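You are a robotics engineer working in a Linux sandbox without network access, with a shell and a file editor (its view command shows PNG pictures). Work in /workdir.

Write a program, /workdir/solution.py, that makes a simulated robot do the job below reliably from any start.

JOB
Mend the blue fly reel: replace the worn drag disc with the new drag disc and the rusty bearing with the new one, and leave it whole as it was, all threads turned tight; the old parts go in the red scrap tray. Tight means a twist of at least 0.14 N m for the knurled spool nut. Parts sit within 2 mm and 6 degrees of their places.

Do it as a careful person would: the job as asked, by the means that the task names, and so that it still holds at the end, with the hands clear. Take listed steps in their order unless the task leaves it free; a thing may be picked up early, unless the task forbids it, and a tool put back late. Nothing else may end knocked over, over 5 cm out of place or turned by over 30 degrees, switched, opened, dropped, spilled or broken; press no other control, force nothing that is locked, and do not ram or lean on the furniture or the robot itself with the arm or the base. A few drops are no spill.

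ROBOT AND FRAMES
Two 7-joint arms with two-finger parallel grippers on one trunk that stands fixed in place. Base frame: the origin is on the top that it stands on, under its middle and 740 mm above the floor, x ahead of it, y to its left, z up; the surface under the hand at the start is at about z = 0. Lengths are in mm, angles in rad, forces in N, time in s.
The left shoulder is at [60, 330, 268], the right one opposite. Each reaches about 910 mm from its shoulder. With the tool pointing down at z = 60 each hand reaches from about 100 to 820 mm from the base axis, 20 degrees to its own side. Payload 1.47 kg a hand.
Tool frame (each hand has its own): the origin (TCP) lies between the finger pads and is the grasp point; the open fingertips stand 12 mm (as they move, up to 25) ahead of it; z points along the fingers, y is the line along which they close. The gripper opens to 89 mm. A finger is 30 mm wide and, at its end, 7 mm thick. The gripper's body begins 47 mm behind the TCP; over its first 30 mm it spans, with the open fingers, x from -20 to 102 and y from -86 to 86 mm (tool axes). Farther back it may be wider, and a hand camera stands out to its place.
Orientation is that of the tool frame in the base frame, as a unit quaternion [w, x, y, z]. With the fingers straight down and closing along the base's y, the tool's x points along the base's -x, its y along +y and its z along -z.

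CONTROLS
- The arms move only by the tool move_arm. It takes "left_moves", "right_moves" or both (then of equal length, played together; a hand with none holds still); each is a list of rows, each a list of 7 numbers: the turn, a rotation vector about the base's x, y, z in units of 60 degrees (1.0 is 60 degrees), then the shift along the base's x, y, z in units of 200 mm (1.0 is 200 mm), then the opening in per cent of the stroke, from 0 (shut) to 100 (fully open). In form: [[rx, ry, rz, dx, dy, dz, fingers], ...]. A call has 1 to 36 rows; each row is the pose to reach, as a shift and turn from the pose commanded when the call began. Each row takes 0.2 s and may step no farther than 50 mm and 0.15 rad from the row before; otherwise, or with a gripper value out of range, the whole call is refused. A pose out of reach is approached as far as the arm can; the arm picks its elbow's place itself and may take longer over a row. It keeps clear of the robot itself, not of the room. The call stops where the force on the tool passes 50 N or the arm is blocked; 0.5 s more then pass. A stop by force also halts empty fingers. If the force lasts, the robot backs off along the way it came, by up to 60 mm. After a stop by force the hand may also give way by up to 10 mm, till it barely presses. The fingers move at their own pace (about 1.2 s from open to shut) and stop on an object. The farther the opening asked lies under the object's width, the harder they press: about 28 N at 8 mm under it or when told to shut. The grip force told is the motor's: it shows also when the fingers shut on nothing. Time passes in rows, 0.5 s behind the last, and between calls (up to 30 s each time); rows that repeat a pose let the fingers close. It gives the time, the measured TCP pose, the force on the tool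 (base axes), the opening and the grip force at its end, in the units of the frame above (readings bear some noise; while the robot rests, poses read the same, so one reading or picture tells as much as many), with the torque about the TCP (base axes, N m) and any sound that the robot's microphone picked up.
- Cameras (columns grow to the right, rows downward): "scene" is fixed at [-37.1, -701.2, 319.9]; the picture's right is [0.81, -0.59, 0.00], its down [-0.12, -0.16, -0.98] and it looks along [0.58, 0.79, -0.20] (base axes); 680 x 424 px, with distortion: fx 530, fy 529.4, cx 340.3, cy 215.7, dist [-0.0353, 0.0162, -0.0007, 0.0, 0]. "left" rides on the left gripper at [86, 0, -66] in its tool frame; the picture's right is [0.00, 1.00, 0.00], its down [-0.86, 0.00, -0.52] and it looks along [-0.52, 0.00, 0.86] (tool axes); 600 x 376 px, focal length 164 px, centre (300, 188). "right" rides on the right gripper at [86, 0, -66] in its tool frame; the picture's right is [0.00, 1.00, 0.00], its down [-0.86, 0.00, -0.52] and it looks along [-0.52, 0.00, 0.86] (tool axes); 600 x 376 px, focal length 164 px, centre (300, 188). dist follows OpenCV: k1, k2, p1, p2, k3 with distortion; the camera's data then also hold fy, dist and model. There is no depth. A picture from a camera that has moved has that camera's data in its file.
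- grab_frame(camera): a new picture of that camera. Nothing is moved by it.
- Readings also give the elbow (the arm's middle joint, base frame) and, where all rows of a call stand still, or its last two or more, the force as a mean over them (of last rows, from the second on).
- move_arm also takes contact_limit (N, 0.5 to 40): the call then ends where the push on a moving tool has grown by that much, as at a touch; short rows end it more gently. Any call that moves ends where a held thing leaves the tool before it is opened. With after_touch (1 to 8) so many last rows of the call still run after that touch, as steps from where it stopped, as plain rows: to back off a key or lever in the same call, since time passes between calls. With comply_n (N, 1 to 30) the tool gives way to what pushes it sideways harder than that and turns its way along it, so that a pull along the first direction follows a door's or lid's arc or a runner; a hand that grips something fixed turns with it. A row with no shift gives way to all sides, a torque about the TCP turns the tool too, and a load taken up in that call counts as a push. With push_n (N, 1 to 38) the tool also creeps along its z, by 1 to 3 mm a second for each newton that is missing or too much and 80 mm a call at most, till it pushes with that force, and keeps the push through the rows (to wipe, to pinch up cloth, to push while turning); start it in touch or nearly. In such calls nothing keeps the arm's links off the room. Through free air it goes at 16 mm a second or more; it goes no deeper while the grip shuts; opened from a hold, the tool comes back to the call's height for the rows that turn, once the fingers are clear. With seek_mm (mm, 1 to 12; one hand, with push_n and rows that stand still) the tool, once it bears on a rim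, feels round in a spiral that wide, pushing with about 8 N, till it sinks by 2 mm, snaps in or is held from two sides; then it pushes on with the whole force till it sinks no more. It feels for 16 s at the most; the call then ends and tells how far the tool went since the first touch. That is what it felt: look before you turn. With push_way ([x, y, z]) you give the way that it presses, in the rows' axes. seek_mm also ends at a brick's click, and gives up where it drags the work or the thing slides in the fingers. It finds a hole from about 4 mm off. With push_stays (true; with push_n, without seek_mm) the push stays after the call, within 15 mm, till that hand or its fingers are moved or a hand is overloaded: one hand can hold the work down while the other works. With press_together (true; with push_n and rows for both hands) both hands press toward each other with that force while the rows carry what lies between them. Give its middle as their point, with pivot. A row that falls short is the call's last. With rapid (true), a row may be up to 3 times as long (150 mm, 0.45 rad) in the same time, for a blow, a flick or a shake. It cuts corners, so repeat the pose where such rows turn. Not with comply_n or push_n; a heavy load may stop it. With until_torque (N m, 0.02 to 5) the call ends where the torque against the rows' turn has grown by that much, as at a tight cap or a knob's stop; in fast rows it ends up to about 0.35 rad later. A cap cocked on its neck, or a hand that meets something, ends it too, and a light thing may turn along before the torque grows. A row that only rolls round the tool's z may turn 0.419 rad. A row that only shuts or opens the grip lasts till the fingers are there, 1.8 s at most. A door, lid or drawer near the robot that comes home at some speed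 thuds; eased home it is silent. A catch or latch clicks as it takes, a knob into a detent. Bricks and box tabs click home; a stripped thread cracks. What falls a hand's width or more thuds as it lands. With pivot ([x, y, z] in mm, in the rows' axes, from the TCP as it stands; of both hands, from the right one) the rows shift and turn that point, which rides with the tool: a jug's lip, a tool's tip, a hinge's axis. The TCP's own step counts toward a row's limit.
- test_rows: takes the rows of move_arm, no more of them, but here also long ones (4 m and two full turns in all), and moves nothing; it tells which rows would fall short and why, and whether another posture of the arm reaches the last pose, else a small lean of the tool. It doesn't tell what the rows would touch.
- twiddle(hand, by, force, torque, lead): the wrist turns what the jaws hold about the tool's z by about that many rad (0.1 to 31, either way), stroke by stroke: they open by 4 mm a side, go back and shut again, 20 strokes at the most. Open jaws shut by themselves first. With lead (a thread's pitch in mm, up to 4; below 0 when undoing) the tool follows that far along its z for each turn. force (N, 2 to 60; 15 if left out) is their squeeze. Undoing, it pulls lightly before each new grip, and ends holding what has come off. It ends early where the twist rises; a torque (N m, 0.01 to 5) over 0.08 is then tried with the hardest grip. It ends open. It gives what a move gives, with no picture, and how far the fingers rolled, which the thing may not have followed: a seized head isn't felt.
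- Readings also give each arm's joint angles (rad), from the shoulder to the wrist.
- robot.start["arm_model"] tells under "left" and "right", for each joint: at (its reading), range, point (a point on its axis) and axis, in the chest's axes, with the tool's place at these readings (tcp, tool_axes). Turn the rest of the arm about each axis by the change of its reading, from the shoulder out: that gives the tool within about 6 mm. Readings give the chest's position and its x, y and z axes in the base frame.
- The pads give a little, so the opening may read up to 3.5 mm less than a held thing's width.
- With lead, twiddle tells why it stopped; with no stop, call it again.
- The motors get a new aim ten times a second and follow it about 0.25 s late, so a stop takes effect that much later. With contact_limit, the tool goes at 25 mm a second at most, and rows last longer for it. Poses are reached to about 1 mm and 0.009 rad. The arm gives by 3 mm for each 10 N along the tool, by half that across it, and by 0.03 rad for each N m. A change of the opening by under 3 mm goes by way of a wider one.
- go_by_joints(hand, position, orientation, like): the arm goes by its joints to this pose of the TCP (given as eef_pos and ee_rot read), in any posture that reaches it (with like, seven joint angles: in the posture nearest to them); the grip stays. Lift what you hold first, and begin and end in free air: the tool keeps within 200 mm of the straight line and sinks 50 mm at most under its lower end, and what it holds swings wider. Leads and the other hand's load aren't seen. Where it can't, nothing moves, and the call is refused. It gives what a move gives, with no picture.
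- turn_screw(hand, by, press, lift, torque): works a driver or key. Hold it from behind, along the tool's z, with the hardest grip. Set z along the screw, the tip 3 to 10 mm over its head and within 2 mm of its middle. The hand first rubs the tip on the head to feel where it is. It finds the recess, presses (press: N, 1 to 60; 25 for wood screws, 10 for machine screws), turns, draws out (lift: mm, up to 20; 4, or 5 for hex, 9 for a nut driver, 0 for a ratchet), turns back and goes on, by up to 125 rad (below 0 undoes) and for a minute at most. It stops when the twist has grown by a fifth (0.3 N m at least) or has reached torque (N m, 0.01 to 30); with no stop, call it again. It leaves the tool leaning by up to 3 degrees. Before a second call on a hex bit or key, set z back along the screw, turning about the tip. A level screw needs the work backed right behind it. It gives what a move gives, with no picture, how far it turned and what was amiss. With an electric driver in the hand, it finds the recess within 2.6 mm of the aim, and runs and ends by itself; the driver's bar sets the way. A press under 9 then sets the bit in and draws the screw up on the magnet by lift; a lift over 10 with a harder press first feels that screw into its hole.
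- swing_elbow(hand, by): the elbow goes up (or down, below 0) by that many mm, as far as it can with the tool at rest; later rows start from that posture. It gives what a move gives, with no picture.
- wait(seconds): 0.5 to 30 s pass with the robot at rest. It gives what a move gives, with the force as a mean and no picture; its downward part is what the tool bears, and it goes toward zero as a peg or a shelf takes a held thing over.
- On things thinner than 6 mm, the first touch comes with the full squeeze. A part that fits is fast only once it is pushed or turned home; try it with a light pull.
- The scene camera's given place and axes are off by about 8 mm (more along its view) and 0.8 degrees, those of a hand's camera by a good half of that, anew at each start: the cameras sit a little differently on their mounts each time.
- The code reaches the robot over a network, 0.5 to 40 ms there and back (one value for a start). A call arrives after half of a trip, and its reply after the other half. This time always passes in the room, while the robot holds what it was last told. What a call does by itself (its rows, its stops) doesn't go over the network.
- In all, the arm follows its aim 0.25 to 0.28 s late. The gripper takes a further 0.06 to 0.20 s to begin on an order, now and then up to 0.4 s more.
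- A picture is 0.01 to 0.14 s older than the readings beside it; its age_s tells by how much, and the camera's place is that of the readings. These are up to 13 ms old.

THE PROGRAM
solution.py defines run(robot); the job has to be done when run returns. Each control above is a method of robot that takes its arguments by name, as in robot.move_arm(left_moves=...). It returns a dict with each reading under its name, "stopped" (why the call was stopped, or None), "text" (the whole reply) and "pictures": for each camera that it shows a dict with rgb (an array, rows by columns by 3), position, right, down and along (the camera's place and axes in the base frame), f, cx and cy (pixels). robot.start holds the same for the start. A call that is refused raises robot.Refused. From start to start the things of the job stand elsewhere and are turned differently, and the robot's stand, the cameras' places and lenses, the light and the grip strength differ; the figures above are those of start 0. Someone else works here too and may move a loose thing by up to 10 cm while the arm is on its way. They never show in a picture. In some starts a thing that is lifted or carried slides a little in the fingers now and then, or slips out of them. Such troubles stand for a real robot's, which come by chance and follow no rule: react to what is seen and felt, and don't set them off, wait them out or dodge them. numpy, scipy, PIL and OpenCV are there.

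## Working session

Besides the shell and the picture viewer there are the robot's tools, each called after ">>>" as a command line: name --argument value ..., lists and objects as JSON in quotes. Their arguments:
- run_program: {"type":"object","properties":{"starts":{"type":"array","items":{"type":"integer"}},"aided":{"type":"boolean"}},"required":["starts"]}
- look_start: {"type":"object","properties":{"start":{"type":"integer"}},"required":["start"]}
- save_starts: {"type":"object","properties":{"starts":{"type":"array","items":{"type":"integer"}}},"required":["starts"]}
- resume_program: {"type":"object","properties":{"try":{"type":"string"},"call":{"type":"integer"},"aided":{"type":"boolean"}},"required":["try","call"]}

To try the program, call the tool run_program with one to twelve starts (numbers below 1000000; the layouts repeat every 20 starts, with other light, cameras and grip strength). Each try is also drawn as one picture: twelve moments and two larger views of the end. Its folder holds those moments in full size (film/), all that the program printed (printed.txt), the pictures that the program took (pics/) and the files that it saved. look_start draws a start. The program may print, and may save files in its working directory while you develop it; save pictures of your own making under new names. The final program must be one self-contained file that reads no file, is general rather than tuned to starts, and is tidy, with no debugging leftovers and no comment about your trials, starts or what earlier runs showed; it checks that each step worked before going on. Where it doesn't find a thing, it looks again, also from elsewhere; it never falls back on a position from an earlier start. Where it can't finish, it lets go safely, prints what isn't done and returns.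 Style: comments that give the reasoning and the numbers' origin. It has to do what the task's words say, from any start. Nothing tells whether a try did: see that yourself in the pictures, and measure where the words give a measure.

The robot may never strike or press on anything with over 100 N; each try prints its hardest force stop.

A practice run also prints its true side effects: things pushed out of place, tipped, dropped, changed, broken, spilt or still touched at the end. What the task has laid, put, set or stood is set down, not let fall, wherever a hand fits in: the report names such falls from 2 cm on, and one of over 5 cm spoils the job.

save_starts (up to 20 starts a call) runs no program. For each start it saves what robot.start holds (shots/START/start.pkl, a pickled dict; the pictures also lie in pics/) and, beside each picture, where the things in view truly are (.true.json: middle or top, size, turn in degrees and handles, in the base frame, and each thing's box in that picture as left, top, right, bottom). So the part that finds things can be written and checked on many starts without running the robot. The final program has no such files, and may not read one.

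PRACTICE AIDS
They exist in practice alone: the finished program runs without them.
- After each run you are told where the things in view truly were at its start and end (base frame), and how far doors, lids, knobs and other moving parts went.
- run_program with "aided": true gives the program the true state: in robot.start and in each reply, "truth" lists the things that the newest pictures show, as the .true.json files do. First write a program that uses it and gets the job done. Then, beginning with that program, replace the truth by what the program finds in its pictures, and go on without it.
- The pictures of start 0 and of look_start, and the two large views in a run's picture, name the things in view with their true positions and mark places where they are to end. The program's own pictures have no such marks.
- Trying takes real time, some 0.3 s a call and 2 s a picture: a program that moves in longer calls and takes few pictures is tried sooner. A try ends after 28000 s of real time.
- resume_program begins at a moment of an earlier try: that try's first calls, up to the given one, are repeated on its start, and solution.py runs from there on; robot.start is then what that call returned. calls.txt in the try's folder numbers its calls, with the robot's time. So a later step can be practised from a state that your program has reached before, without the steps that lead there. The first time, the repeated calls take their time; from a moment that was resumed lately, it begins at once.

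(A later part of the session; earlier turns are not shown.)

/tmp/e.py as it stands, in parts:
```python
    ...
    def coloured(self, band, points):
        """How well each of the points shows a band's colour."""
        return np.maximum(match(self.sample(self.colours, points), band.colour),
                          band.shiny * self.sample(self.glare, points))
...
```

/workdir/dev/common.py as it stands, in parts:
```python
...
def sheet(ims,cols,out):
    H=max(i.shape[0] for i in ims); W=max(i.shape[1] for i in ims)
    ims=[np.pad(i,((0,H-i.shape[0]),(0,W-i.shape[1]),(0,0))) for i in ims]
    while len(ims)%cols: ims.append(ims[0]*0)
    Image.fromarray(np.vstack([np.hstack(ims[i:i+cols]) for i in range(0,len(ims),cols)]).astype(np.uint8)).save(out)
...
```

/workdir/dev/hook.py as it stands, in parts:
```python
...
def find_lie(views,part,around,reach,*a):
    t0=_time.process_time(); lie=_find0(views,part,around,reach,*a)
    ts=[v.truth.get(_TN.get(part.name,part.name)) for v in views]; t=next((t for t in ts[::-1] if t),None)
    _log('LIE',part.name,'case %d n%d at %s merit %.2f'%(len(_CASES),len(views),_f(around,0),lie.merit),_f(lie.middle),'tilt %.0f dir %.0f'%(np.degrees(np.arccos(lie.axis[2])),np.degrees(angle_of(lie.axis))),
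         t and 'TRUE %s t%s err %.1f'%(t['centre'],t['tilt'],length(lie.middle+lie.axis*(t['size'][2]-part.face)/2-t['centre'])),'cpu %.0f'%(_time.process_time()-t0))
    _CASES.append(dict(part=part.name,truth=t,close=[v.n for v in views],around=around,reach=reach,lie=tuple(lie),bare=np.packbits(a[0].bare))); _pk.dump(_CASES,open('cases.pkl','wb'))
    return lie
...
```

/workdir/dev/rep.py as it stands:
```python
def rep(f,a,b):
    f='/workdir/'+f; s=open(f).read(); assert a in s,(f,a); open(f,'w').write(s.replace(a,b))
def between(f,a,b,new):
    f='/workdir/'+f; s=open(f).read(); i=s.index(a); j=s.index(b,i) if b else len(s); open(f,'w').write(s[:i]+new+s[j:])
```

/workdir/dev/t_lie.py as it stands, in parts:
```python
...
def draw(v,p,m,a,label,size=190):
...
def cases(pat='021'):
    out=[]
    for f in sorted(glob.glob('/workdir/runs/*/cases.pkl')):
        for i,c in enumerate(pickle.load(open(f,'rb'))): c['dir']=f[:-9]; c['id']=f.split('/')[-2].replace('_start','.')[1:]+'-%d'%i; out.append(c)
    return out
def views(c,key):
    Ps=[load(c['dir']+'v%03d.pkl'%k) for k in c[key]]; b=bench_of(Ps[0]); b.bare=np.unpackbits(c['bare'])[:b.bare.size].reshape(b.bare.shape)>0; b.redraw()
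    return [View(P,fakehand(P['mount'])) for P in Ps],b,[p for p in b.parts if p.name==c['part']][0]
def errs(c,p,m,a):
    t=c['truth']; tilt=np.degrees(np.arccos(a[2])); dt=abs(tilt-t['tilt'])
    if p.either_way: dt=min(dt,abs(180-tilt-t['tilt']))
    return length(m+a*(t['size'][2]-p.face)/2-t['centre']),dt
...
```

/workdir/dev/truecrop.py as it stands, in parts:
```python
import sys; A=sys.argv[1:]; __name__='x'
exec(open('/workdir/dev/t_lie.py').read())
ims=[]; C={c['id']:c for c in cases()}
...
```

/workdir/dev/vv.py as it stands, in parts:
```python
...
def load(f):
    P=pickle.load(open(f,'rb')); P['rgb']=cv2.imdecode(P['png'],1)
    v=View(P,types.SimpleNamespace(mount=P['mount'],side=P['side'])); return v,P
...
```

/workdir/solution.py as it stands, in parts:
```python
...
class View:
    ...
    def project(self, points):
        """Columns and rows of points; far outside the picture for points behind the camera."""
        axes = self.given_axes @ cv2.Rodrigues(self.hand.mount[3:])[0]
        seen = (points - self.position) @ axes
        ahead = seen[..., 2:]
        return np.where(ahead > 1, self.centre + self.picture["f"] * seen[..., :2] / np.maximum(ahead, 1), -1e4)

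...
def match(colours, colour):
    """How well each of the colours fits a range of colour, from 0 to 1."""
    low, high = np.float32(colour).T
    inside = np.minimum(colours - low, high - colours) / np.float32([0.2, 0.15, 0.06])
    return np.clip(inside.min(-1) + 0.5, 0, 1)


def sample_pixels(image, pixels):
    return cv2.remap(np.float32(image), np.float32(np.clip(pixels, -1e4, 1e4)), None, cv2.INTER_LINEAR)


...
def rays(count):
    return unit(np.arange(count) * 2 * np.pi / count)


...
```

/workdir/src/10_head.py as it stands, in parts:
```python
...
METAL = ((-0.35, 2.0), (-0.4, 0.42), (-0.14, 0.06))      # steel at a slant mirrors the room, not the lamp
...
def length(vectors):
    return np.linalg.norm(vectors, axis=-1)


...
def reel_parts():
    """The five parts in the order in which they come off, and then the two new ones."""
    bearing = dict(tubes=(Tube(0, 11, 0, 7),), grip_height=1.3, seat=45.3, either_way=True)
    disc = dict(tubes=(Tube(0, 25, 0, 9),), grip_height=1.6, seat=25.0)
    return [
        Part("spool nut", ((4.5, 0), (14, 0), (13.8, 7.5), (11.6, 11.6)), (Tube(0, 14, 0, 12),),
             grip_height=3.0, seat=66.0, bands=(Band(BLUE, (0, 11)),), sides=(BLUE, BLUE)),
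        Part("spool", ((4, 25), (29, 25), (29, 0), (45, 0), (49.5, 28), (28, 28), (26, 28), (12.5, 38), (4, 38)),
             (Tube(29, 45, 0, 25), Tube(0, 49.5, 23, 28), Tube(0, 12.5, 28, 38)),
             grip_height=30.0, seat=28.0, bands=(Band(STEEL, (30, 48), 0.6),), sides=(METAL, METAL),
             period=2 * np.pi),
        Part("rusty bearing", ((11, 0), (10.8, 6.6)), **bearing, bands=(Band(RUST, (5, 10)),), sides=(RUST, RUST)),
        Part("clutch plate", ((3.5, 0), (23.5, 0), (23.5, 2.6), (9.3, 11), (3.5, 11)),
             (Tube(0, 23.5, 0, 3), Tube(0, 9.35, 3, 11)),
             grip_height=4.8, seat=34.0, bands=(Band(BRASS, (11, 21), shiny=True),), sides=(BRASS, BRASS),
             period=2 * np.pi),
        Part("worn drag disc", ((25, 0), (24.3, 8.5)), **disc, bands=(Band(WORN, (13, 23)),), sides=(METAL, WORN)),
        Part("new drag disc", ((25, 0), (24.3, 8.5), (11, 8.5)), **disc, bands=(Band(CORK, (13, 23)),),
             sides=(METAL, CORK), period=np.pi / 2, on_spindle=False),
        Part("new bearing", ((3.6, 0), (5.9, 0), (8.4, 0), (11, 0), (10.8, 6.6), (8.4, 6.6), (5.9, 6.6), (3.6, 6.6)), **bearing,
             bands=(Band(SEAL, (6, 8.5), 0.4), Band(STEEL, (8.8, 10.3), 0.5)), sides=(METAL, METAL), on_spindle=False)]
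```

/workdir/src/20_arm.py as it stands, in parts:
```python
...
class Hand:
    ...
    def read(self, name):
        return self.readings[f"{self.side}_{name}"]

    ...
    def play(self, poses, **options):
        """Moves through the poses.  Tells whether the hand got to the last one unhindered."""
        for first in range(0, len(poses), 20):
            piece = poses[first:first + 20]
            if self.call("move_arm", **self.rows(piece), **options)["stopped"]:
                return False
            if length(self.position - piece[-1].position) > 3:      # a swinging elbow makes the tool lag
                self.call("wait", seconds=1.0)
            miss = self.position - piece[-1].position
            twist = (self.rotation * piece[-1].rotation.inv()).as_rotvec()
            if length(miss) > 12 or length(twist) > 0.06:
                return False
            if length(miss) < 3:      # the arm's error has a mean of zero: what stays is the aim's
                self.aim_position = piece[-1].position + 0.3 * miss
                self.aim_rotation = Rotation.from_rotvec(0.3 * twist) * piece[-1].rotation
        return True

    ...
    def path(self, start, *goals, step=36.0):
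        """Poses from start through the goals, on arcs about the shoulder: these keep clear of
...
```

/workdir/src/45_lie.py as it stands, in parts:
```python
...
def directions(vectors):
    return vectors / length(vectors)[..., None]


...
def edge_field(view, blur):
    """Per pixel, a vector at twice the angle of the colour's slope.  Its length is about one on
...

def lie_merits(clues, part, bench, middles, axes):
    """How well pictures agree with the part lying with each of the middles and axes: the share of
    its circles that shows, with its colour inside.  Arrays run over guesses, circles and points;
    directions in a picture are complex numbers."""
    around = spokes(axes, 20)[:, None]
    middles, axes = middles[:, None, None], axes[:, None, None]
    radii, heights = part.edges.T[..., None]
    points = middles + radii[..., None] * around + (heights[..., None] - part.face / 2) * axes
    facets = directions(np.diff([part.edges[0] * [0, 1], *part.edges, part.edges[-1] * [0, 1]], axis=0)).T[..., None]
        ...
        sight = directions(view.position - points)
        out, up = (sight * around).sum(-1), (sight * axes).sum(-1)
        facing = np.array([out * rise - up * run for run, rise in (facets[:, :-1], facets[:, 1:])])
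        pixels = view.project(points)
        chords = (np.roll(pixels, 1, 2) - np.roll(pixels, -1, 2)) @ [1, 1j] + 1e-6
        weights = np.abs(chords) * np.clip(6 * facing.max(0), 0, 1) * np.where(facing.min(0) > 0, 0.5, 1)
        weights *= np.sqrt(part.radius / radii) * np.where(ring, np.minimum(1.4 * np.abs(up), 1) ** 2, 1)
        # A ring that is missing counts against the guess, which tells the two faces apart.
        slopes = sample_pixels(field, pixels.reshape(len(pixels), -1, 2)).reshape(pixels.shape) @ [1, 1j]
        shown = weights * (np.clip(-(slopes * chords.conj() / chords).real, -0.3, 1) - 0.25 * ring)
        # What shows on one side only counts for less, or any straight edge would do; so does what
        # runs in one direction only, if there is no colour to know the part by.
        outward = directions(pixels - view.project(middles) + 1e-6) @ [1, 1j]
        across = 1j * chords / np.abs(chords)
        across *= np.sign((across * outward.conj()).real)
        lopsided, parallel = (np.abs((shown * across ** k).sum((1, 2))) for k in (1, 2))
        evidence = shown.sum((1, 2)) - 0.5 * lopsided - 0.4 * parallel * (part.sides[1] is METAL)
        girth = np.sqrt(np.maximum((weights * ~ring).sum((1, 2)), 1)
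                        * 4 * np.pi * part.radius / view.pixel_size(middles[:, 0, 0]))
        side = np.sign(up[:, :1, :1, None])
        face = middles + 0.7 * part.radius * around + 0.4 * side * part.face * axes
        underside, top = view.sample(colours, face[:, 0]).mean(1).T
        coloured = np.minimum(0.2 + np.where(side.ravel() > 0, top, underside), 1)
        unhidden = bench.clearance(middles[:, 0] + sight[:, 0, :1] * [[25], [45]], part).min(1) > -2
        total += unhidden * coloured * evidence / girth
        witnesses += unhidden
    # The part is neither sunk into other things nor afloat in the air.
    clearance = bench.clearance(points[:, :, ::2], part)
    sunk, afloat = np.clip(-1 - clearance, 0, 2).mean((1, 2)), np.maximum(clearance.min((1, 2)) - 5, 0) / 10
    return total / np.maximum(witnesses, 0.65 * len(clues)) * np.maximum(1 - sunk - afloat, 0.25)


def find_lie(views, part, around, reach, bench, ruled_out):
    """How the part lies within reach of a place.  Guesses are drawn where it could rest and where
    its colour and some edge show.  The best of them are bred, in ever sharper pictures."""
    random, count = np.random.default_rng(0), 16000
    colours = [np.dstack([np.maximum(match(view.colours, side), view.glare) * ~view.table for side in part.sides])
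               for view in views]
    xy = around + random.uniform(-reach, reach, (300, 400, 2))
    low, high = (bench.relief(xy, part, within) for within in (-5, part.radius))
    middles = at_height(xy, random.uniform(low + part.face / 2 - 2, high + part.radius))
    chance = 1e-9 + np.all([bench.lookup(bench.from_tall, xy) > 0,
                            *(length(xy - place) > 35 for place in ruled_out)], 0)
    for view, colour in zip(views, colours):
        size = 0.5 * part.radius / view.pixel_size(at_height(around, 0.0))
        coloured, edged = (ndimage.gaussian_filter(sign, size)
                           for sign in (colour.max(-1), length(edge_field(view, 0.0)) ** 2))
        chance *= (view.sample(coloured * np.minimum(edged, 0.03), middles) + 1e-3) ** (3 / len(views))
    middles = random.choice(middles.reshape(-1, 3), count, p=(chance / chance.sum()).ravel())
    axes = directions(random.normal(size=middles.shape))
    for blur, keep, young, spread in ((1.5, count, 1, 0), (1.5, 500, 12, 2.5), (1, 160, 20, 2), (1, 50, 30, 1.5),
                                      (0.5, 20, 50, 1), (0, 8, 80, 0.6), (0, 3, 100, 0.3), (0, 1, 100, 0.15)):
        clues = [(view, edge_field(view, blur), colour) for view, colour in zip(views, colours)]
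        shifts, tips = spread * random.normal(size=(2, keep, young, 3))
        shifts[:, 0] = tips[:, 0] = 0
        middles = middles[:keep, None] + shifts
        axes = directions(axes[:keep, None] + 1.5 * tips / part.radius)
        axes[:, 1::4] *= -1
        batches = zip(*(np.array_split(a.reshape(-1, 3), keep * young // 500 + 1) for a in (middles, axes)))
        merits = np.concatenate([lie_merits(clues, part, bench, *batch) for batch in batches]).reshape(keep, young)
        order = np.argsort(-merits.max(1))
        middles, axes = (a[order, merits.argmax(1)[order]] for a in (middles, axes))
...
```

View /workdir/pics/lie.png

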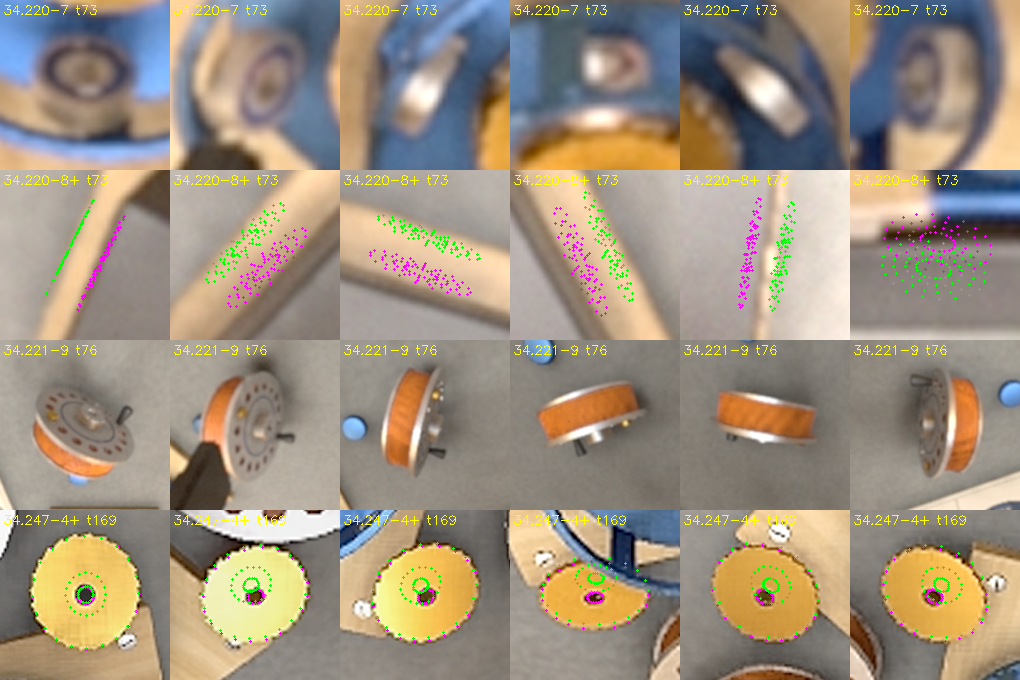

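```bash
cd /workdir && grep -v "ELB\|PIC" runs/034_start223/log.txt | sed -n '/^\[112[0-9] /,$p' | sed -E 's/\.0//g; s/right_m=/n/; s/left_mo=/n/; s/move_arm//; s/F \[[^]]*\]//' | awk '/ARM/{a++; if(a>3) next} /test/{t++; if(t>3) next} {print}' | cut -c1-175 | head -50; export OMP_NUM_THREADS=1; python dev/t_lie.py 20 34.220-7 34.221-9
```

```text
[1121 2151]   .  r n1 contact=20 [416.8, -301.1, 501.9] h5  g 88.6 el [44, -350, 566] j [0.4, -0.2, -0.2, 0.1] 
[1122 2152]   .  r n1 [416.8, -301.1, 501.9] h5  g 88.6 el [44, -350, 566] j [0.4, -0.2, -0.2, 0.1] 
[1123 2152] ARM right False room -142 start 242 pose 26/30 pt 1 [-218, -385, 165] to [15, -132, 112]
[1124 2152] ARM right False room -142 start 242 pose 26/30 pt 1 [-218, -385, 165] to [15, -132, 112]
[1125 2152] ARM right False room -142 start 242 pose 26/30 pt 1 [-218, -385, 165] to [15, -132, 112]
[1129 2157]   .  r n20 [47.5, -112.1, 146.8] h-54  g 88.6 el [-149, -491, 407] j [0.8, -1.2, 0.8, 1.9] 
[1130 2159]   .  r n3 [15.8, -130.1, 112] h-60  g 88.6 el [-55, -538, 441] j [1.2, -1.1, 0.7, 2.3] 
[1134 2162]   .  r n6 [135.6, -140.9, 113.6] h-45  g 88.6 el [-92, -481, 476] j [0.9, -1, 0.4, 1.7] 
[1138 2168]   .  r n20 [159, -142.3, 113.2] h85  g 88.6 el [5, -506, 501] j [1.2, -0.9, -0.2, -0.3] 
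[1139 2171]   .  r n15 [178.4, -146.2, 113.4] h-180  g 88.6 el [68, -533, 480] j [1.5, -0.9, -0.6, -1.7] 
[1143 2175]   .  r n9 [109.2, -128.2, 111.2] h-135  g 88.6 el [139, -539, 468] j [1.8, -1, -0.6, -2.2] 
[1147 2180]   .  r n20 [-34.8, -126.8, 238.5] h-75  g 88.6 el [228, -465, 476] j [2.4, -1, -0.3, -2.7] 
[1149 2184]   .  r n5 [-34.7, -122.2, 111.5] h-75  g 88.6 el [194, -443, 507] j [2.3, -0.8, -0.4, -2.7] 
[1151 2185] LIE new bearing case 16 n5 at [58, -207] merit 0.40 [61, -206.6, 3.6] tilt 3 dir -168 TRUE [57, -206, 4] t0 err 4 cpu 12
[1151 2185] FIT right new bearing
[1151 2185] PRESENT right new bearing
[1152 2198]   .  r n1 [-34.8, -122.1, 111.6] h-75  g 36.4 el [195, -444, 510] j [2.3, -0.8, -0.4, -2.7] 
[1154 2203]   .  r n20 [36.3, -172.9, 111.6] h157  g 36.4 el [96, -552, 465] j [1.8, -1, 0.2, -0.9] 
[1155 2206]   .  r n11 [61.3, -206.6, 112] h90  g 36.4 el [8, -536, 477] j [1.4, -1, 0.2, -0.2] 
[1157 2207]    sees new bearing [58, -206, 0] e[0.7, -0.2]
[1158 2208]   .  r n1 [57.5, -208.8, 111.8] h90  g 36.4 el [9, -538, 476] j [1.4, -1, 0.2, -0.1] 
[1159 2213]   .  r n20 contact=6 [58, -208, 53] h90  g 36.4 el [15, -485, 522] j [1.4, -0.7, 0.3, -0.1] 
[1160 2214]   .  r n3 contact=6 [57.4, -207.9, 44.9] h90  g 36.4 el [3, -472, 522] j [1.3, -0.7, 0.4, -0.2] 
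[1161 2215]   .  r n5 contact=6 [56.7, -207.5, 42.7] h90  g 36.4 el [5, -469, 523] j [1.3, -0.7, 0.4, -0.2]  right hand out of reach, approached as far as the arm can: row 3 (
[1163 2218]   .  r n1 [56.7, -207.4, 42.8] h90  g 36.4 el [5, -469, 523] j [1.3, -0.7, 0.4, -0.2]  right hand out of reach, approached as far as the arm can: row 1 (row 1: the
[1164 2218]   .  r n1 [56.7, -207.4, 42.8] h90  g 36.4 el [5, -469, 523] j [1.3, -0.7, 0.4, -0.2]  right hand out of reach, approached as far as the arm can: row 1 (row 1: the
[1165 2219]   .  r n1 [56.7, -207.4, 42.8] h90  g 36.4 el [5, -469, 523] j [1.3, -0.7, 0.4, -0.2]  right hand out of reach, approached as far as the arm can: row 1 (row 1: the
[1166 2220]   .  r n1 [56.7, -207.4, 42.8] h90  g 36.4 el [5, -469, 523] j [1.3, -0.7, 0.4, -0.2]  right hand out of reach, approached as far as the arm can: row 1 (row 1: the
[1167 2220]   .  r n1 [56.7, -207.4, 42.8] h90  g 36.4 el [5, -469, 523] j [1.3, -0.7, 0.4, -0.2]  right hand out of reach, approached as far as the arm can: row 1 (row 1: the
[1168 2221]   .  r n1 [56.7, -207.4, 42.8] h90  g 36.4 el [5, -469, 523] j [1.3, -0.7, 0.4, -0.2]  right hand out of reach, approached as far as the arm can: row 1 (row 1: the
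[1169 2222]   .  r n1 [56.7, -207.4, 42.8] h90  g 36.4 el [5, -469, 523] j [1.3, -0.7, 0.4, -0.2]  right hand out of reach, approached as far as the arm can: row 1 (row 1: the
[1170 2223]   .  r n1 [56.7, -207.4, 42.7] h90  g 12.3 el [5, -469, 523] j [1.3, -0.7, 0.4, -0.2] 
[1171 2224]   .  r n1 [56.7, -207.5, 42.7] h90  g 29.5 el [5, -469, 523] j [1.3, -0.7, 0.4, -0.2] 
[1171 2224] !! pick Setback('the fingers did not close on the new bearing')
[1171 2224] !! present Setback('the fingers did not close on the new bearing')
[1171 2224] !! fit Setback('the fingers did not close on the new bearing')
[1171 2224] RECOVER right new bearing
[1171 2224] REFUSED  row 1 steps farther than a row can; nothing moved
[1171 2224] REST right
[1171 2224] REFUSED  row 1 steps farther than a row can; nothing moved
[1171 2224] END cpu 254
new bearing 1 ok share 0.13..0.13 e 2.5 dt 0.0 | bad 0
spool 1 ok share 0.14..0.14 e 2.6 dt 0.8 | bad 0
time 15.5
```

```bash
cd /workdir && grep "^\[1161 \|^\[1153 " runs/034_start223/log.txt | cut -c150-420; grep -B14 "cannot get to \[  58" runs/034_start223/log.txt | head -16 | cut -c1-200; grep -c . runs/034_start223/log.txt; grep -n "PICK\|!! pick" runs/030_start203/log.txt; python - <<'E'
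import pickle,glob,json
for s in range(20):
    t={}
    for f in glob.glob(f'/workdir/shots/{s}/pics/*.true.json'):
        x=json.load(open(f))
        for a in (x if isinstance(x,list) else x['things']): t[a['name']]=a
    print(s,[t[n]['centre'][:2] if n in t else None for n in ('reel spool','new drag disc','new bearing')],end='; ')
E
```

```text
right hand out of reach, approached as far as the arm can: row 3 (row 3: the arm would meet the robot's body; short by 6.0 mm and 0.0 rad)
[1103 2137]   test ow 13, 14, 15, 16, 17, 18, 19 (row 13: the arm would meet the other arm; short by 4.0 mm and 0.035 rad; no clear posture reaches the last pose from here; it does with the tool turne
[1104 2137]   test ort: row 22, 23, 24, 25, 26, 27 (row 22: the arm would meet the other arm; short by 22.0 mm and 0.0 rad; no clear posture reaches the last pose from here; it does with the tool turn
[1105 2137]   test ort: row 22, 23, 24, 25, 26, 27 (row 22: the arm would meet the other arm; short by 22.0 mm and 0.0 rad; no clear posture reaches the last pose from here; it does with the tool turn
[1106 2137]   test  24, 25, 26, 27, 28, 29, 30 (row 24: the arm would meet the other arm; short by 9.0 mm and 0.227 rad; no clear posture reaches the last pose from here; it does with the tool turned 
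[1107 2137]   test t: row 20, 21, 22, 23, 24, 25 (row 20: the arm would meet the other arm; short by 13.0 mm and 0.0 rad; no clear posture reaches the last pose from here; it does with the tool turned
[1108 2137]   test : row 24, 25, 26, 27, 28, 29 (row 24: the arm would meet the other arm; short by 22.0 mm and 0.0 rad; no clear posture reaches the last pose from here; it does with the tool turned 
[1109 2137]   test row 22, 23, 24, 25, 26, 27 (row 22: the arm would meet the other arm; short by 11.0 mm and 0.0 rad; no clear posture reaches the last pose from here; it does with the tool turned by
[1110 2137]   test row 22, 23, 24, 25, 26, 27 (row 22: the arm would meet the other arm; short by 11.0 mm and 0.0 rad; no clear posture reaches the last pose from here; it does with the tool turned by
[1111 2137]   test rt: row 20, 21, 22, 23, 24, 25 (row 20: the arm would meet the other arm; short by 5.0 mm and 0.0 rad; no clear posture reaches the last pose from here; it does with the tool turned
[1112 2137]   test row 24, 25, 26, 27, 28, 29 (row 24: the arm would meet the other arm; short by 19.0 mm and 0.0 rad; no clear posture reaches the last pose from here; it does with the tool turned by
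[1113 2137]   test : row 22, 23, 24, 25, 26, 27 (row 22: the arm would meet the other arm; short by 6.0 mm and 0.0 rad; no clear posture reaches the last pose from here; it does with the tool turned b
[1114 2137]   test : row 22, 23, 24, 25, 26, 27 (row 22: the arm would meet the other arm; short by 7.0 mm and 0.0 rad; no clear posture reaches the last pose from here; it does with the tool turned b
[1115 2137]   test t: row 21, 22, 23, 24, 25 (row 21: the arm would meet the other arm; short by 30.0 mm and 0.017 rad; no clear posture reaches the last pose from here; it does with the tool turned b
[1116 2137]   test ow 24, 25, 26, 27, 28, 29 (row 24: the arm would meet the other arm; short by 22.0 mm and 0.017 rad; no clear posture reaches the last pose from here; it does with the tool turned b
[1116 2137] !! pick Setback('the left hand cannot get to [  58. -207.]')
[1116 2137] !! present Setback('the left hand cannot get to [  58. -207.]')
1183
58:[56 153] PICK right spool nut
85:[81 377] PICK left spool
110:[104 417] PICK right rusty bearing
139:[131 467] PICK left rusty bearing
169:[162 521] PICK right clutch plate
187:[178 547] PICK right worn drag disc
213:[204 583] PICK right new drag disc
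242:[232 667] PICK right new drag disc
277:[263 725] PICK right clutch plate
306:[289 766] PICK right new bearing
326:[309 803] PICK right new bearing
351:[330 834] PICK right new bearing
382:[358 870] PICK right spool
409:[382 907] PICK right spool nut
0 [[348.0, 0.0], [364.0, -241.0], [354.0, 125.0]]; 1 [[248.0, 0.0], [225.0, -166.0], [218.0, -255.0]]; 2 [[198.0, -100.0], [197.0, -309.0], [12.0, -176.0]]; 3 [[148.0, 0.0], [19.0, -103.0], [57.0, -206.0]]; 4 [[298.0, 0.0], [309.0, -347.0], [229.0, -182.0]]; 5 [[298.0, 0.0], [158.0, -33.0], [283.0, -166.0]]; 6 [[148.0, -50.0], [153.0, -232.0], [258.0, -230.0]]; 7 [[500.0, 48.0], [692.0, -156.0], [682.0, 201.0]]; 8 [[248.0, -100.0], [322.0, -434.0], [317.0, -343.0]]; 9 [[500.0, 48.0], [536.0, -93.0], [735.0, -30.0]]; 10 [[198.0, -50.0], [300.0, -187.0], [206.0, -178.0]]; 11 [[248.0, 50.0], [351.0, -136.0], [228.0, -154.0]]; 12 [[248.0, -50.0], [199.0, -222.0], [347.0, -189.0]]; 13 [[248.0, -150.0], [212.0, -322.0], [165.0, -64.0]]; 14 [[248.0, 0.0], [224.0, -193.0], [315.0, -126.0]]; 15 [[298.0, -100.0], [420.0, -309.0], [450.0, -232.0]]; 16 [[298.0, -50.0], [259.0, -218.0], [447.0, -222.0]]; 17 [[298.0, 50.0], [197.0, -275.0], [304.0, -104.0]]; 18 [None, None, None]; 19 [[248.0, -150.0], [292.0, -300.0], [154.0, -187.0]]; 
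```

```bash
cd /workdir && cat > dev/lieparts.py <<'E'
import sys; A=sys.argv[1:]; __name__='x'
exec(open('/workdir/dev/t_lie.py').read())
import inspect as I, solution as S
src=I.getsource(S.lie_merits).replace("        witnesses += unhidden\n","        witnesses += unhidden; print('  u%d c%.2f e%.2f raw%.2f'%(unhidden[0],coloured[0],(evidence/girth)[0],(shown.sum((1,2))/girth)[0]),end='')\n").replace("    return total","    print(' sunk %.2f afloat %.2f'%(sunk[0],afloat[0]))\n    return total").replace('def lie_merits','def lm')
exec(src)
ims=[]; C={c['id']:c for c in cases()}
for i in A:
    c=C[i.rstrip('+')]; V,b,p=views(c,'close')
    s,m,a=c['lie'] if i.endswith('+') else find_lie(V,p,np.array(c['truth']['centre'][:2]),10,b,[])
    col=[np.dstack([np.maximum(match(v.colours, side), v.glare) * ~v.table for side in p.sides]) for v in V]
    print(i,s,m,a); lm([(v,edge_field(v,0),k) for v,k in zip(V,col)],p,b,m[None],a[None])
    ims+=[draw(v,p,m,a,f"{i}",190) for v in (V*2)[:6]]
sheet(ims,6,'/workdir/pics/lie.png')
E
head -20 dev/common.py; python dev/lieparts.py 34.220-7 34.220-8+ 34.221-9
```

```text
import sys,pickle,glob,types,json,os,time
from PIL import Image
exec(''.join(open(f).read() for f in sorted(glob.glob('/workdir/src/*.py'))))
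np.set_printoptions(suppress=True,linewidth=200,precision=2)
def tr(T,name):
    for t in T or []:
        if name==t['name']: return t
def sheet(ims,cols,out):
    H=max(i.shape[0] for i in ims); W=max(i.shape[1] for i in ims)
    ims=[np.pad(i,((0,H-i.shape[0]),(0,W-i.shape[1]),(0,0))) for i in ims]
    while len(ims)%cols: ims.append(ims[0]*0)
    Image.fromarray(np.vstack([np.hstack(ims[i:i+cols]) for i in range(0,len(ims),cols)]).astype(np.uint8)).save(out)
TN={'spool nut':'knurled spool nut','spool':'reel spool'}
def fakehand(m=None): return types.SimpleNamespace(mount=np.zeros(6) if m is None else np.array(m,float))
def start_truth(i):
    T={}
    for c in ('scene','left','right'):
        for t in json.load(open(f'/workdir/shots/{i}/pics/000_{c}.true.json'))['things']: T[t['name']]=t
    return T
M0=[2.1,-2.1,-7,*np.radians([.45,-.46,-.39])]
34.220-7 0.13086139566859312 [355.3   39.07  36.62] [-0.08 -0.95  0.31]
  u1 c0.48 e0.19 raw0.26  u1 c0.68 e0.24 raw0.35  u1 c1.00 e0.18 raw0.34  u1 c0.31 e0.08 raw0.21  u1 c1.00 e0.27 raw0.50  u1 c0.58 e0.10 raw0.20 sunk 0.00 afloat 0.00
34.220-8+ 0.20051151664209912 [438.21 -17.71  22.05] [ 0.99 -0.08  0.14]
  u1 c1.00 e0.18 raw0.30  u1 c0.93 e0.32 raw0.52  u1 c1.00 e0.22 raw0.37  u1 c1.00 e0.30 raw0.49  u1 c0.48 e0.03 raw0.07  u0 c0.21 e-0.07 raw0.01 sunk 0.00 afloat 0.00
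34.221-9 0.1366958131441334 [ 298.39 -214.62   45.25] [-0.44 -0.87  0.23]
  u1 c0.72 e0.27 raw0.46  u1 c0.78 e0.18 raw0.30  u1 c0.66 e0.21 raw0.34  u1 c1.00 e0.23 raw0.39  u1 c0.34 e0.13 raw0.32  u1 c0.45 e0.15 raw0.41 sunk 0.00 afloat 0.00
```

View /workdir/pics/lie.png

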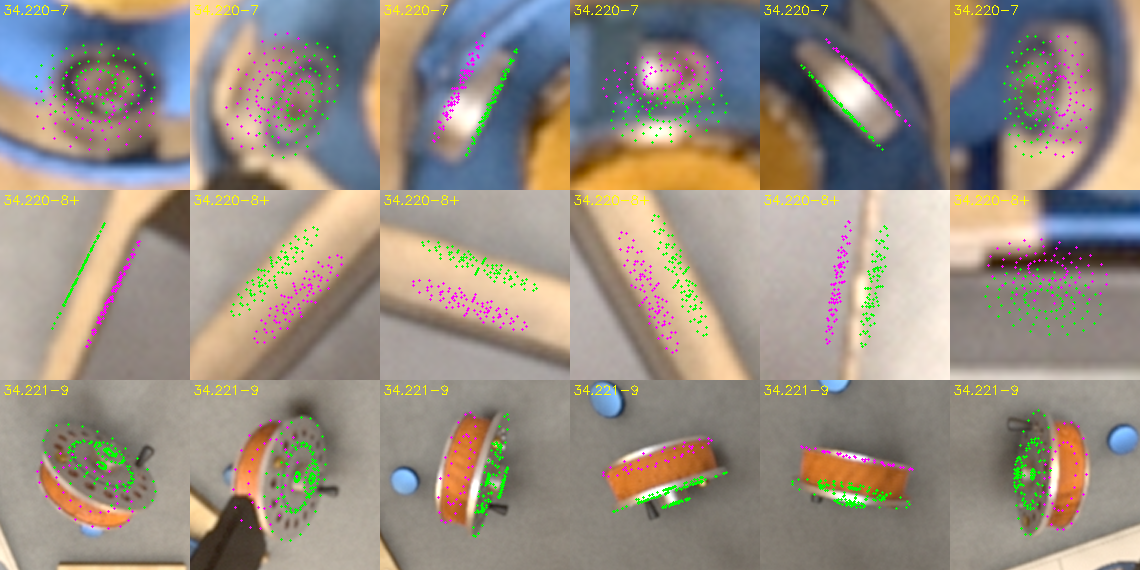

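```bash
cd /workdir && cp -r src dev/old/src_034 && cat > dev/t_sep.py <<'E'
import sys; A=sys.argv[1:]; __name__='x'
exec(open('/workdir/dev/t_lie.py').read())
__name__='__main__'
def sep(c):
    V,b,p=views(c,'close'); T=np.array(c['truth']['centre'][:2])
    s,m,a=find_lie(V,p,c['around'],100,b,[]); e,dt=errs(c,p,m,a)
    if e<12: f=find_lie(V,p,c['around'],100,b,[T,*(T+p.radius*rays(6)*0.8)]); f=f[0] if length(f[1][:2]-T)>p.radius else 0; return c['id'],p.name,c['truth']['tilt'],s,f,e,dt,1
    s2,m,a=find_lie(V,p,T,10,b,[]); return c['id'],p.name,c['truth']['tilt'],s2,s,*errs(c,p,m,a),0
import multiprocessing as mp
cv2.setNumThreads(1)
C=[c for c in cases() if len(c['close'])>3 and c['truth'] and length(c['around']-c['truth']['centre'][:2])<80]
U={}
for c in C: U.setdefault((c['dir'],c['part'],*np.round(np.array(c['truth']['centre'])/8)),c)
C=[]
for n,k in (('new bearing',16),('spool',8),('rusty bearing',4),('spool nut',3),('clutch plate',3),('worn drag disc',4),('new drag disc',4)):
    if not A or n in A: C+=sorted([c for c in U.values() if c['part']==n and c['id']>'26' and c['id']<'35'],key=lambda c:c['lie'][0])[:k]
R=mp.Pool(2).map(sep,C,1)
for n in dict.fromkeys(r[1] for r in R):
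    print(n,*['%s t%d %.2f/%.2f%s%s |'%(r[0][3:],r[2],r[3],r[4],'' if r[7] else ' MISS','' if r[5]<3 and r[6]<10 else ' e%.0f/%.0f'%r[5:7]) for r in R if r[1]==n])
E
export OMP_NUM_THREADS=1; time python dev/t_sep.py
```

```text
new bearing 220-7 t73 0.13/0.14 MISS | 158-11 t90 0.16/0.12 | 155-0 t90 0.19/0.11 | 147-18 t26 0.21/0.10 | 221-0 t90 0.23/0.12 | 227-5 t0 0.25/0.11 e3/11 | 243-14 t134 0.25/0.13 | 146-0 t0 0.35/0.14 e2/19 | 243-15 t180 0.37/0.12 e2/11 | 227-6 t0 0.38/0.11 e2/18 | 222-2 t180 0.40/0.08 e3/2 | 246-17 t31 0.40/0.12 e1/17 | 223-16 t0 0.40/0.15 e4/3 | 249-0 t0 0.44/0.09 e2/16 | 243-26 t0 0.54/0.13 e2/17 | 155-14 t180 0.55/0.14 e1/12 |
spool 221-9 t76 0.14/0.08 MISS | 238-26 t78 0.18/0.18 MISS e4/0 | 238-40 t78 0.19/0.19 MISS e20/24 | 238-14 t78 0.20/0.20 MISS e20/24 | 226-11 t76 0.20/0.05 | 154-0 t25 0.62/0.04 | 221-8 t165 0.67/0.05 | 147-4 t26 0.70/0.03 |
rusty bearing 243-0 t90 0.24/0.23 | 147-6 t120 0.36/0.17 | 247-0 t0 0.50/0.12 | 243-8 t180 0.71/0.27 |
spool nut 226-13 t0 0.30/0.13 | 143-24 t90 0.33/0.12 | 223-2 t90 0.43/0.15 |
clutch plate 222-0 t117 0.33/0.04 | 158-0 t111 0.36/0.04 | 243-12 t117 0.39/0.04 |
worn drag disc 246-4 t180 0.35/0.15 | 246-3 t158 0.36/0.16 e1/137 | 246-5 t90 0.38/0.19 | 246-6 t180 0.38/0.20 |
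new drag disc 146-6 t90 0.32/0.07 | 143-0 t90 0.34/0.18 | 143-1 t90 0.37/0.11 | 243-10 t138 0.44/0.15 |
real	7m54.519s
user	14m28.760s
sys	0m5.418s
```

```bash
cd /workdir && python - <<'E'
import sys; sys.path.insert(0,'dev')
from rep import *
rep('src/45_lie.py','''        # What shows on one side only counts for less, or any straight edge would do; so does what
        # runs in one direction only, if there is no colour to know the part by.
''','''        # What shows on one side only counts for less, or any straight edge would do.
''')
rep('src/45_lie.py','''        lopsided, parallel = (np.abs((shown * across ** k).sum((1, 2))) for k in (1, 2))
        evidence = shown.sum((1, 2)) - 0.5 * lopsided - 0.4 * parallel * (part.sides[1] is METAL)
''','''        evidence = shown.sum((1, 2)) - 0.5 * np.abs((shown * across).sum((1, 2)))
        # Unlike a strip, a part that is seen edge on has two ends.
        wide = part.outline[0, 0] * directions(np.cross(view.position - middles, axes)) * [[[1]], [[-1]]]
        ends, core = (view.project(middles + k * wide + part.face * axes * [[-0.3], [0], [0.3]]) for k in (1, 0))
        lengthwise = (ends - core) @ [1, 1j] + 1e-6
        evidence *= np.clip(0.25 + 1.6 * edge_match(field, ends, 1j * lengthwise).mean((1, 2)), 0.25, 1)
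''')
rep('src/45_lie.py','''        slopes = sample_pixels(field, pixels.reshape(len(pixels), -1, 2)).reshape(pixels.shape) @ [1, 1j]
        shown = weights * (np.clip(-(slopes * chords.conj() / chords).real, -0.3, 1) - 0.25 * ring)
''','''        shown = weights * (edge_match(field, pixels, chords) - 0.25 * ring)
''')
rep('src/45_lie.py','''def lie_merits(''','''def edge_match(field, pixels, courses):
    """How well an edge shows at each of the pixels that runs the given way there."""
    slopes = sample_pixels(field, pixels.reshape(len(pixels), -1, 2)).reshape(pixels.shape) @ [1, 1j]
    return np.clip(-(slopes * courses.conj() / courses).real, -0.3, 1)


def lie_merits(''')
rep('src/10_head.py','''((4, 25), (29, 25), (29, 0), (45, 0), (49.5, 28), (28, 28), (26, 28), (12.5, 38), (4, 38)),''','''((4, 25), (29, 25), (29, 0), (45, 0), (45, 3), (49.5, 25), (49.5, 28), (28, 28), (26, 28),
                       (12.5, 38), (4, 38)),''')
E
export OMP_NUM_THREADS=1; time python dev/t_sep.py
```

```text
new bearing 220-7 t73 0.16/0.10 | 158-11 t90 0.17/0.09 | 155-0 t90 0.23/0.09 | 147-18 t26 0.19/0.09 | 221-0 t90 0.33/0.07 | 227-5 t0 0.26/0.08 e2/25 | 243-14 t134 0.28/0.10 | 146-0 t0 0.37/0.13 e3/17 | 243-15 t180 0.40/0.10 e2/14 | 227-6 t0 0.41/0.08 e3/18 | 222-2 t180 0.39/0.08 e2/22 | 246-17 t31 0.42/0.10 e1/18 | 223-16 t0 0.38/0.08 e3/24 | 249-0 t0 0.49/0.08 e2/16 | 243-26 t0 0.56/0.12 e2/18 | 155-14 t180 0.60/0.10 e1/16 |
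spool 221-9 t76 0.14/0.03 | 238-26 t78 0.18/0.02 e8/7 | 238-40 t78 0.23/0.23 MISS e17/29 | 238-14 t78 0.23/0.02 | 226-11 t76 0.18/0.04 e3/1 | 154-0 t25 0.29/0.05 | 221-8 t165 0.46/0.03 | 147-4 t26 0.26/0.02 |
rusty bearing 243-0 t90 0.21/0.06 | 147-6 t120 0.34/0.08 | 247-0 t0 0.47/0.06 | 243-8 t180 0.72/0.07 |
spool nut 226-13 t0 0.26/0.06 e2/32 | 143-24 t90 0.30/0.05 | 223-2 t90 0.44/0.06 |
clutch plate 222-0 t117 0.31/0.02 | 158-0 t111 0.34/0.04 | 243-12 t117 0.37/0.03 |
worn drag disc 246-4 t180 0.31/0.05 | 246-3 t158 0.33/0.12 e1/139 | 246-5 t90 0.37/0.17 | 246-6 t180 0.36/0.17 |
new drag disc 146-6 t90 0.24/0.03 | 143-0 t90 0.28/0.07 | 143-1 t90 0.33/0.06 | 243-10 t138 0.41/0.08 |
real	9m6.327s
user	17m4.260s
sys	0m6.526s
```

```bash
cd /workdir && cat > /tmp/sp.py <<'E'
import sys; A=[]; __name__='x'
exec(open('/workdir/dev/t_lie.py').read())
ims=[]; C={c['id']:c for c in cases()}
for i in ['34.238-14']:
    c=C[i]; V,b,p=views(c,'close')
    s,m,a=find_lie(V,p,np.array(c['truth']['centre'][:2]),10,b,[])
    print(s,m,a,c['truth'])
    ims+=[draw(v,p,m,a,f"{i}",380) for v in (V*2)[:6]]
sheet(ims,3,'/workdir/pics/lie.png')
E
python /tmp/sp.py
```

```text
0.23315243974218655 [ 101.4  -215.14   45.52] [ 0.14 -0.96  0.25] {'name': 'reel spool', 'centre': [102.0, -224.0, 49.0], 'size': [100.0, 100.0, 48.0], 'yaw': 161.0, 'tilt': 78, 'foot_top_z': [-21.0, 118.0]}
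```

View /workdir/pics/lie.png

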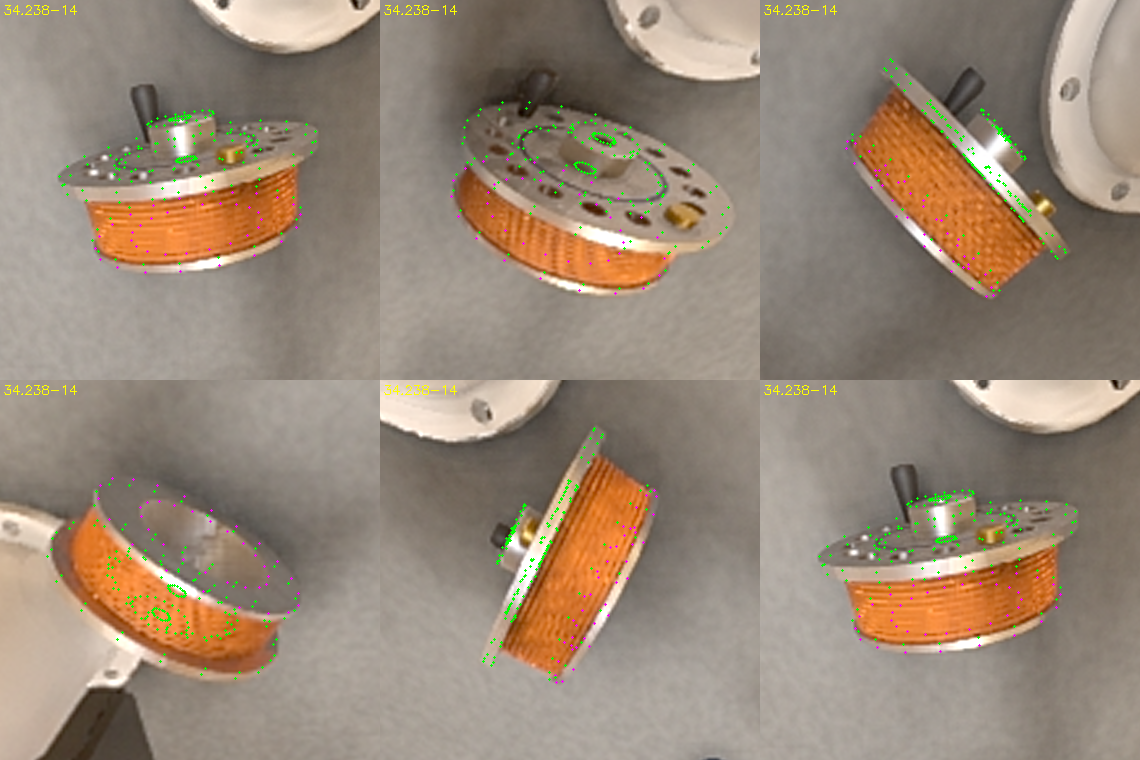

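```bash
cd /workdir && python - <<'E'
import sys; sys.path.insert(0,'dev')
from rep import *
rep('src/10_head.py','(45, 3), (49.5, 25), (49.5, 28)','(42.5, 3), (49.5, 24), (49.5, 28)')
between('src/45_lie.py','        wide = part.outline','        girth = ','''        wide = directions(np.cross(view.position - middles, axes)) * [[[1]], [[-1]]]
        core = middles + part.face * axes * [[-0.3], [0], [0.4]]
        ends = [view.project(core + radius * wide) for radius in (part.outline[:, 0].min(), part.radius)]
        ended = [edge_match(field, end, (end - view.project(core)) @ [1j, -1] + 1e-6).mean((1, 2)) for end in ends]
        evidence *= np.clip(0.25 + 1.6 * np.maximum(*ended), 0.25, 1)
''')
rep('src/45_lie.py','''edge_field(view, blur), colour)''','''edge_field(view, blur * scale), colour)''')
rep('src/45_lie.py','''shifts, tips = spread * random''','''shifts, tips = spread * scale * random''')
rep('src/45_lie.py','''    random, count = np.random.default_rng(0), 16000
''','''    random, count, scale = np.random.default_rng(0), 16000, max(part.radius / 25, 1)
''')
E
export OMP_NUM_THREADS=1; time python dev/t_sep.py spool; dev/rl 034.226 | sed -n '/DROP spool nut/,$p' | grep -v " n1 " | head -24;  dev/rl 034.238 | grep -v " n1 " | head -30
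```

```text
spool 221-9 t76 0.16/0.04 | 238-26 t78 0.20/0.03 e6/7 | 238-40 t78 0.20/0.04 | 238-14 t78 0.21/0.03 e4/2 | 226-11 t76 0.17/0.03 | 154-0 t25 0.27/0.06 | 221-8 t165 0.66/0.04 | 147-4 t26 0.34/0.03 |
634 DROP spool nut at d=35 ('-> d=99',[62,0,6],[0,12],'tilt',0)
662  L 13 n6 m 0.30 [64.1,0.3,6.4] tilt 2 dir 64 TRUE [62,0,6] t0 err 2.2
673  L 14 n2 m 0.52 [64,-0.5,7.1] tilt 6 dir 28 TRUE [62,0,6] t0 err 2.4
677 GRIP #0 m -225 (best -225) [79.5,-1,32.5] h-2 rel 85 lean -20 -> -14 w28 clear -0.7
681 !! salvage ('met something on their way down')
693  L 15 n2 m 0.52 [64.2,-0.4,7.7] tilt 3 dir 33 TRUE [62,0,6] t0 err 3
697 GRIP #0 m -274 (best -274) [79.7,0.5,33.2] h3 rel 90 lean -20 -> -16 w28 clear -1
701 !! salvage ('met something on their way down')
713  L 16 n2 m 0.52 [64,-0.5,7.6] tilt 1 dir 17 TRUE [62,0,6] t0 err 2.7
717 GRIP #0 m -246 (best -246) [79.6,0,33] h2 rel 89 lean -20 -> -18 w28 clear -0.3
721 !! salvage ('met something on their way down')
733  L 17 n2 m 0.53 [64,-0.3,7] tilt 2 dir 30 TRUE [62,0,6] t0 err 2.4
737 GRIP #0 m -178 (best -178) [76.8,-0.3,33.4] h0 rel 87 lean -20 -> -18 w28 clear 1
744 !! salvage ('did not close on the spool nut')
756  L 18 n2 m 0.51 [63.2,-1.6,6.7] tilt 8 dir -1 TRUE [62,-1,6] t0 err 1.6
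760 GRIP #0 m -281 (best -281) [78.8,-1.9,32.1] h-1 rel 86 lean -20 -> -12 w28 clear -0.2
772 !! salvage ('did not close on the spool nut')
784  L 19 n2 m 0.43 [62.3,-0.5,7.1] tilt 12 dir -4 TRUE [61,0,6] t0 err 2
784 !! salvage ('the left hand cannot get at the spool nut')
== 034.238
191 !! pick ('the right hand cannot get to [  30. -135.]')
223  L 0 n4 m 0.76 [30.1,-135.6,6.9] tilt 9 dir -173 TRUE [30,-135,5] t0 err 2.2
330 DROP spool at d=70 ('-> d=175',[250,218,17],[-19,54],'tilt',168)
357  L 1 n6 m 0.53 [251.2,218.6,28.4] tilt 168 dir -144 TRUE [250,218,17] t168 err 1.9
385  L 2 n6 m 0.91 [251.5,219.7,26.7] tilt 166 dir -127 TRUE [250,218,17] t168 err 0.2
390 GRIP #0 m -99 (best -99) [286.4,227.4,46.2] h-67 rel -135 lean -20 -> 66 w20 clear 17.5
458  L 3 n6 m 0.07 [119.7,-209.4,48.3] tilt 79 dir -80 TRUE [102,-224,49] t78 err 20
569  L 11 n2 m 0.21 [106.3,-217.2,33.5] tilt 78 dir -82 TRUE [102,-224,49] t78 err 14.8
592  L 12 n5 m 0.08 [280,35.8,26.4] tilt 86 dir 3 TRUE [102,-224,49] t78 err 321.9
631  L 13 n3 m 0.16 [99.3,-214.9,44.7] tilt 75 dir -80 TRUE [102,-224,49] t78 err 2.1
663 !! salvage ('the left hand cannot get at the spool')
700  L 14 n5 m 0.20 [97.7,-217.5,40.5] tilt 102 dir 98 TRUE [102,-224,49] t78 err 20.1
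759  L 22 n6 m 0.06 [280.8,45.7,26.8] tilt 89 dir -2 TRUE [102,-224,49] t78 err 329.7
789  L 23 n6 m 0.04 [198.5,51.7,64.5] tilt 175 dir -91 TRUE [102,-224,49] t78 err 291.2
818  L 24 n6 m 0.06 [328.9,1.1,84.8] tilt 110 dir 166 TRUE [102,-224,49] t78 err 316.6
853 GRIP #5 m -213 (best -149) [99.6,-196.8,114.9] h8 rel -65 lean -40 -> 0 w5 clear 25
856 !! salvage ('met something on their way down')
888  L 26 n5 m 0.18 [85.5,-219,40] tilt 102 dir 94 TRUE [88,-226,49] t78 err 20.3
947  L 34 n6 m 0.06 [279,44.2,45.9] tilt 91 dir 1 TRUE [88,-226,49] t78 err 336.9
958  L 35 n2 m 0.05 [603,169.2,46.6] tilt 104 dir 178 TRUE [88,-226,49] t78 err 641.7
985  L 36 n6 m 0.05 [192.8,47.5,64.6] tilt 140 dir 21 TRUE [88,-226,49] t78 err 297.3
1009  L 37 n5 m 0.12 [275.4,45.8,68.9] tilt 74 dir 180 TRUE [88,-226,49] t78 err 325.7
1037  L 38 n6 m 0.06 [281.8,51.4,47.1] tilt 89 dir -2 TRUE [88,-226,49] t78 err 344
1063  L 39 n4 m 0.02 [-198,-196.8,33] tilt 65 dir 179 TRUE [88,-226,49] t78 err 296.8
1109 GRIP #12 m -229 (best -145) [82.3,-175.5,55.4] h94 rel 12 lean -30 -> 66 w25 clear 1.7
1111 !! salvage ('met something on their way down')
1132  L 40 n4 m 0.19 [124.7,-212.9,40.2] tilt 102 dir 104 TRUE [128,-219,49] t78 err 19.8
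1191  L 48 n6 m 0.06 [281,31.7,26.6] tilt 88 dir -3 TRUE [128,-219,49] t78 err 299.4
1226  L 50 n6 m 0.09 [280.5,36.3,47.7] tilt 91 dir -0 TRUE [128,-219,49] t78 err 302.6
real	2m33.759s
user	4m50.229s
sys	0m1.597s
```

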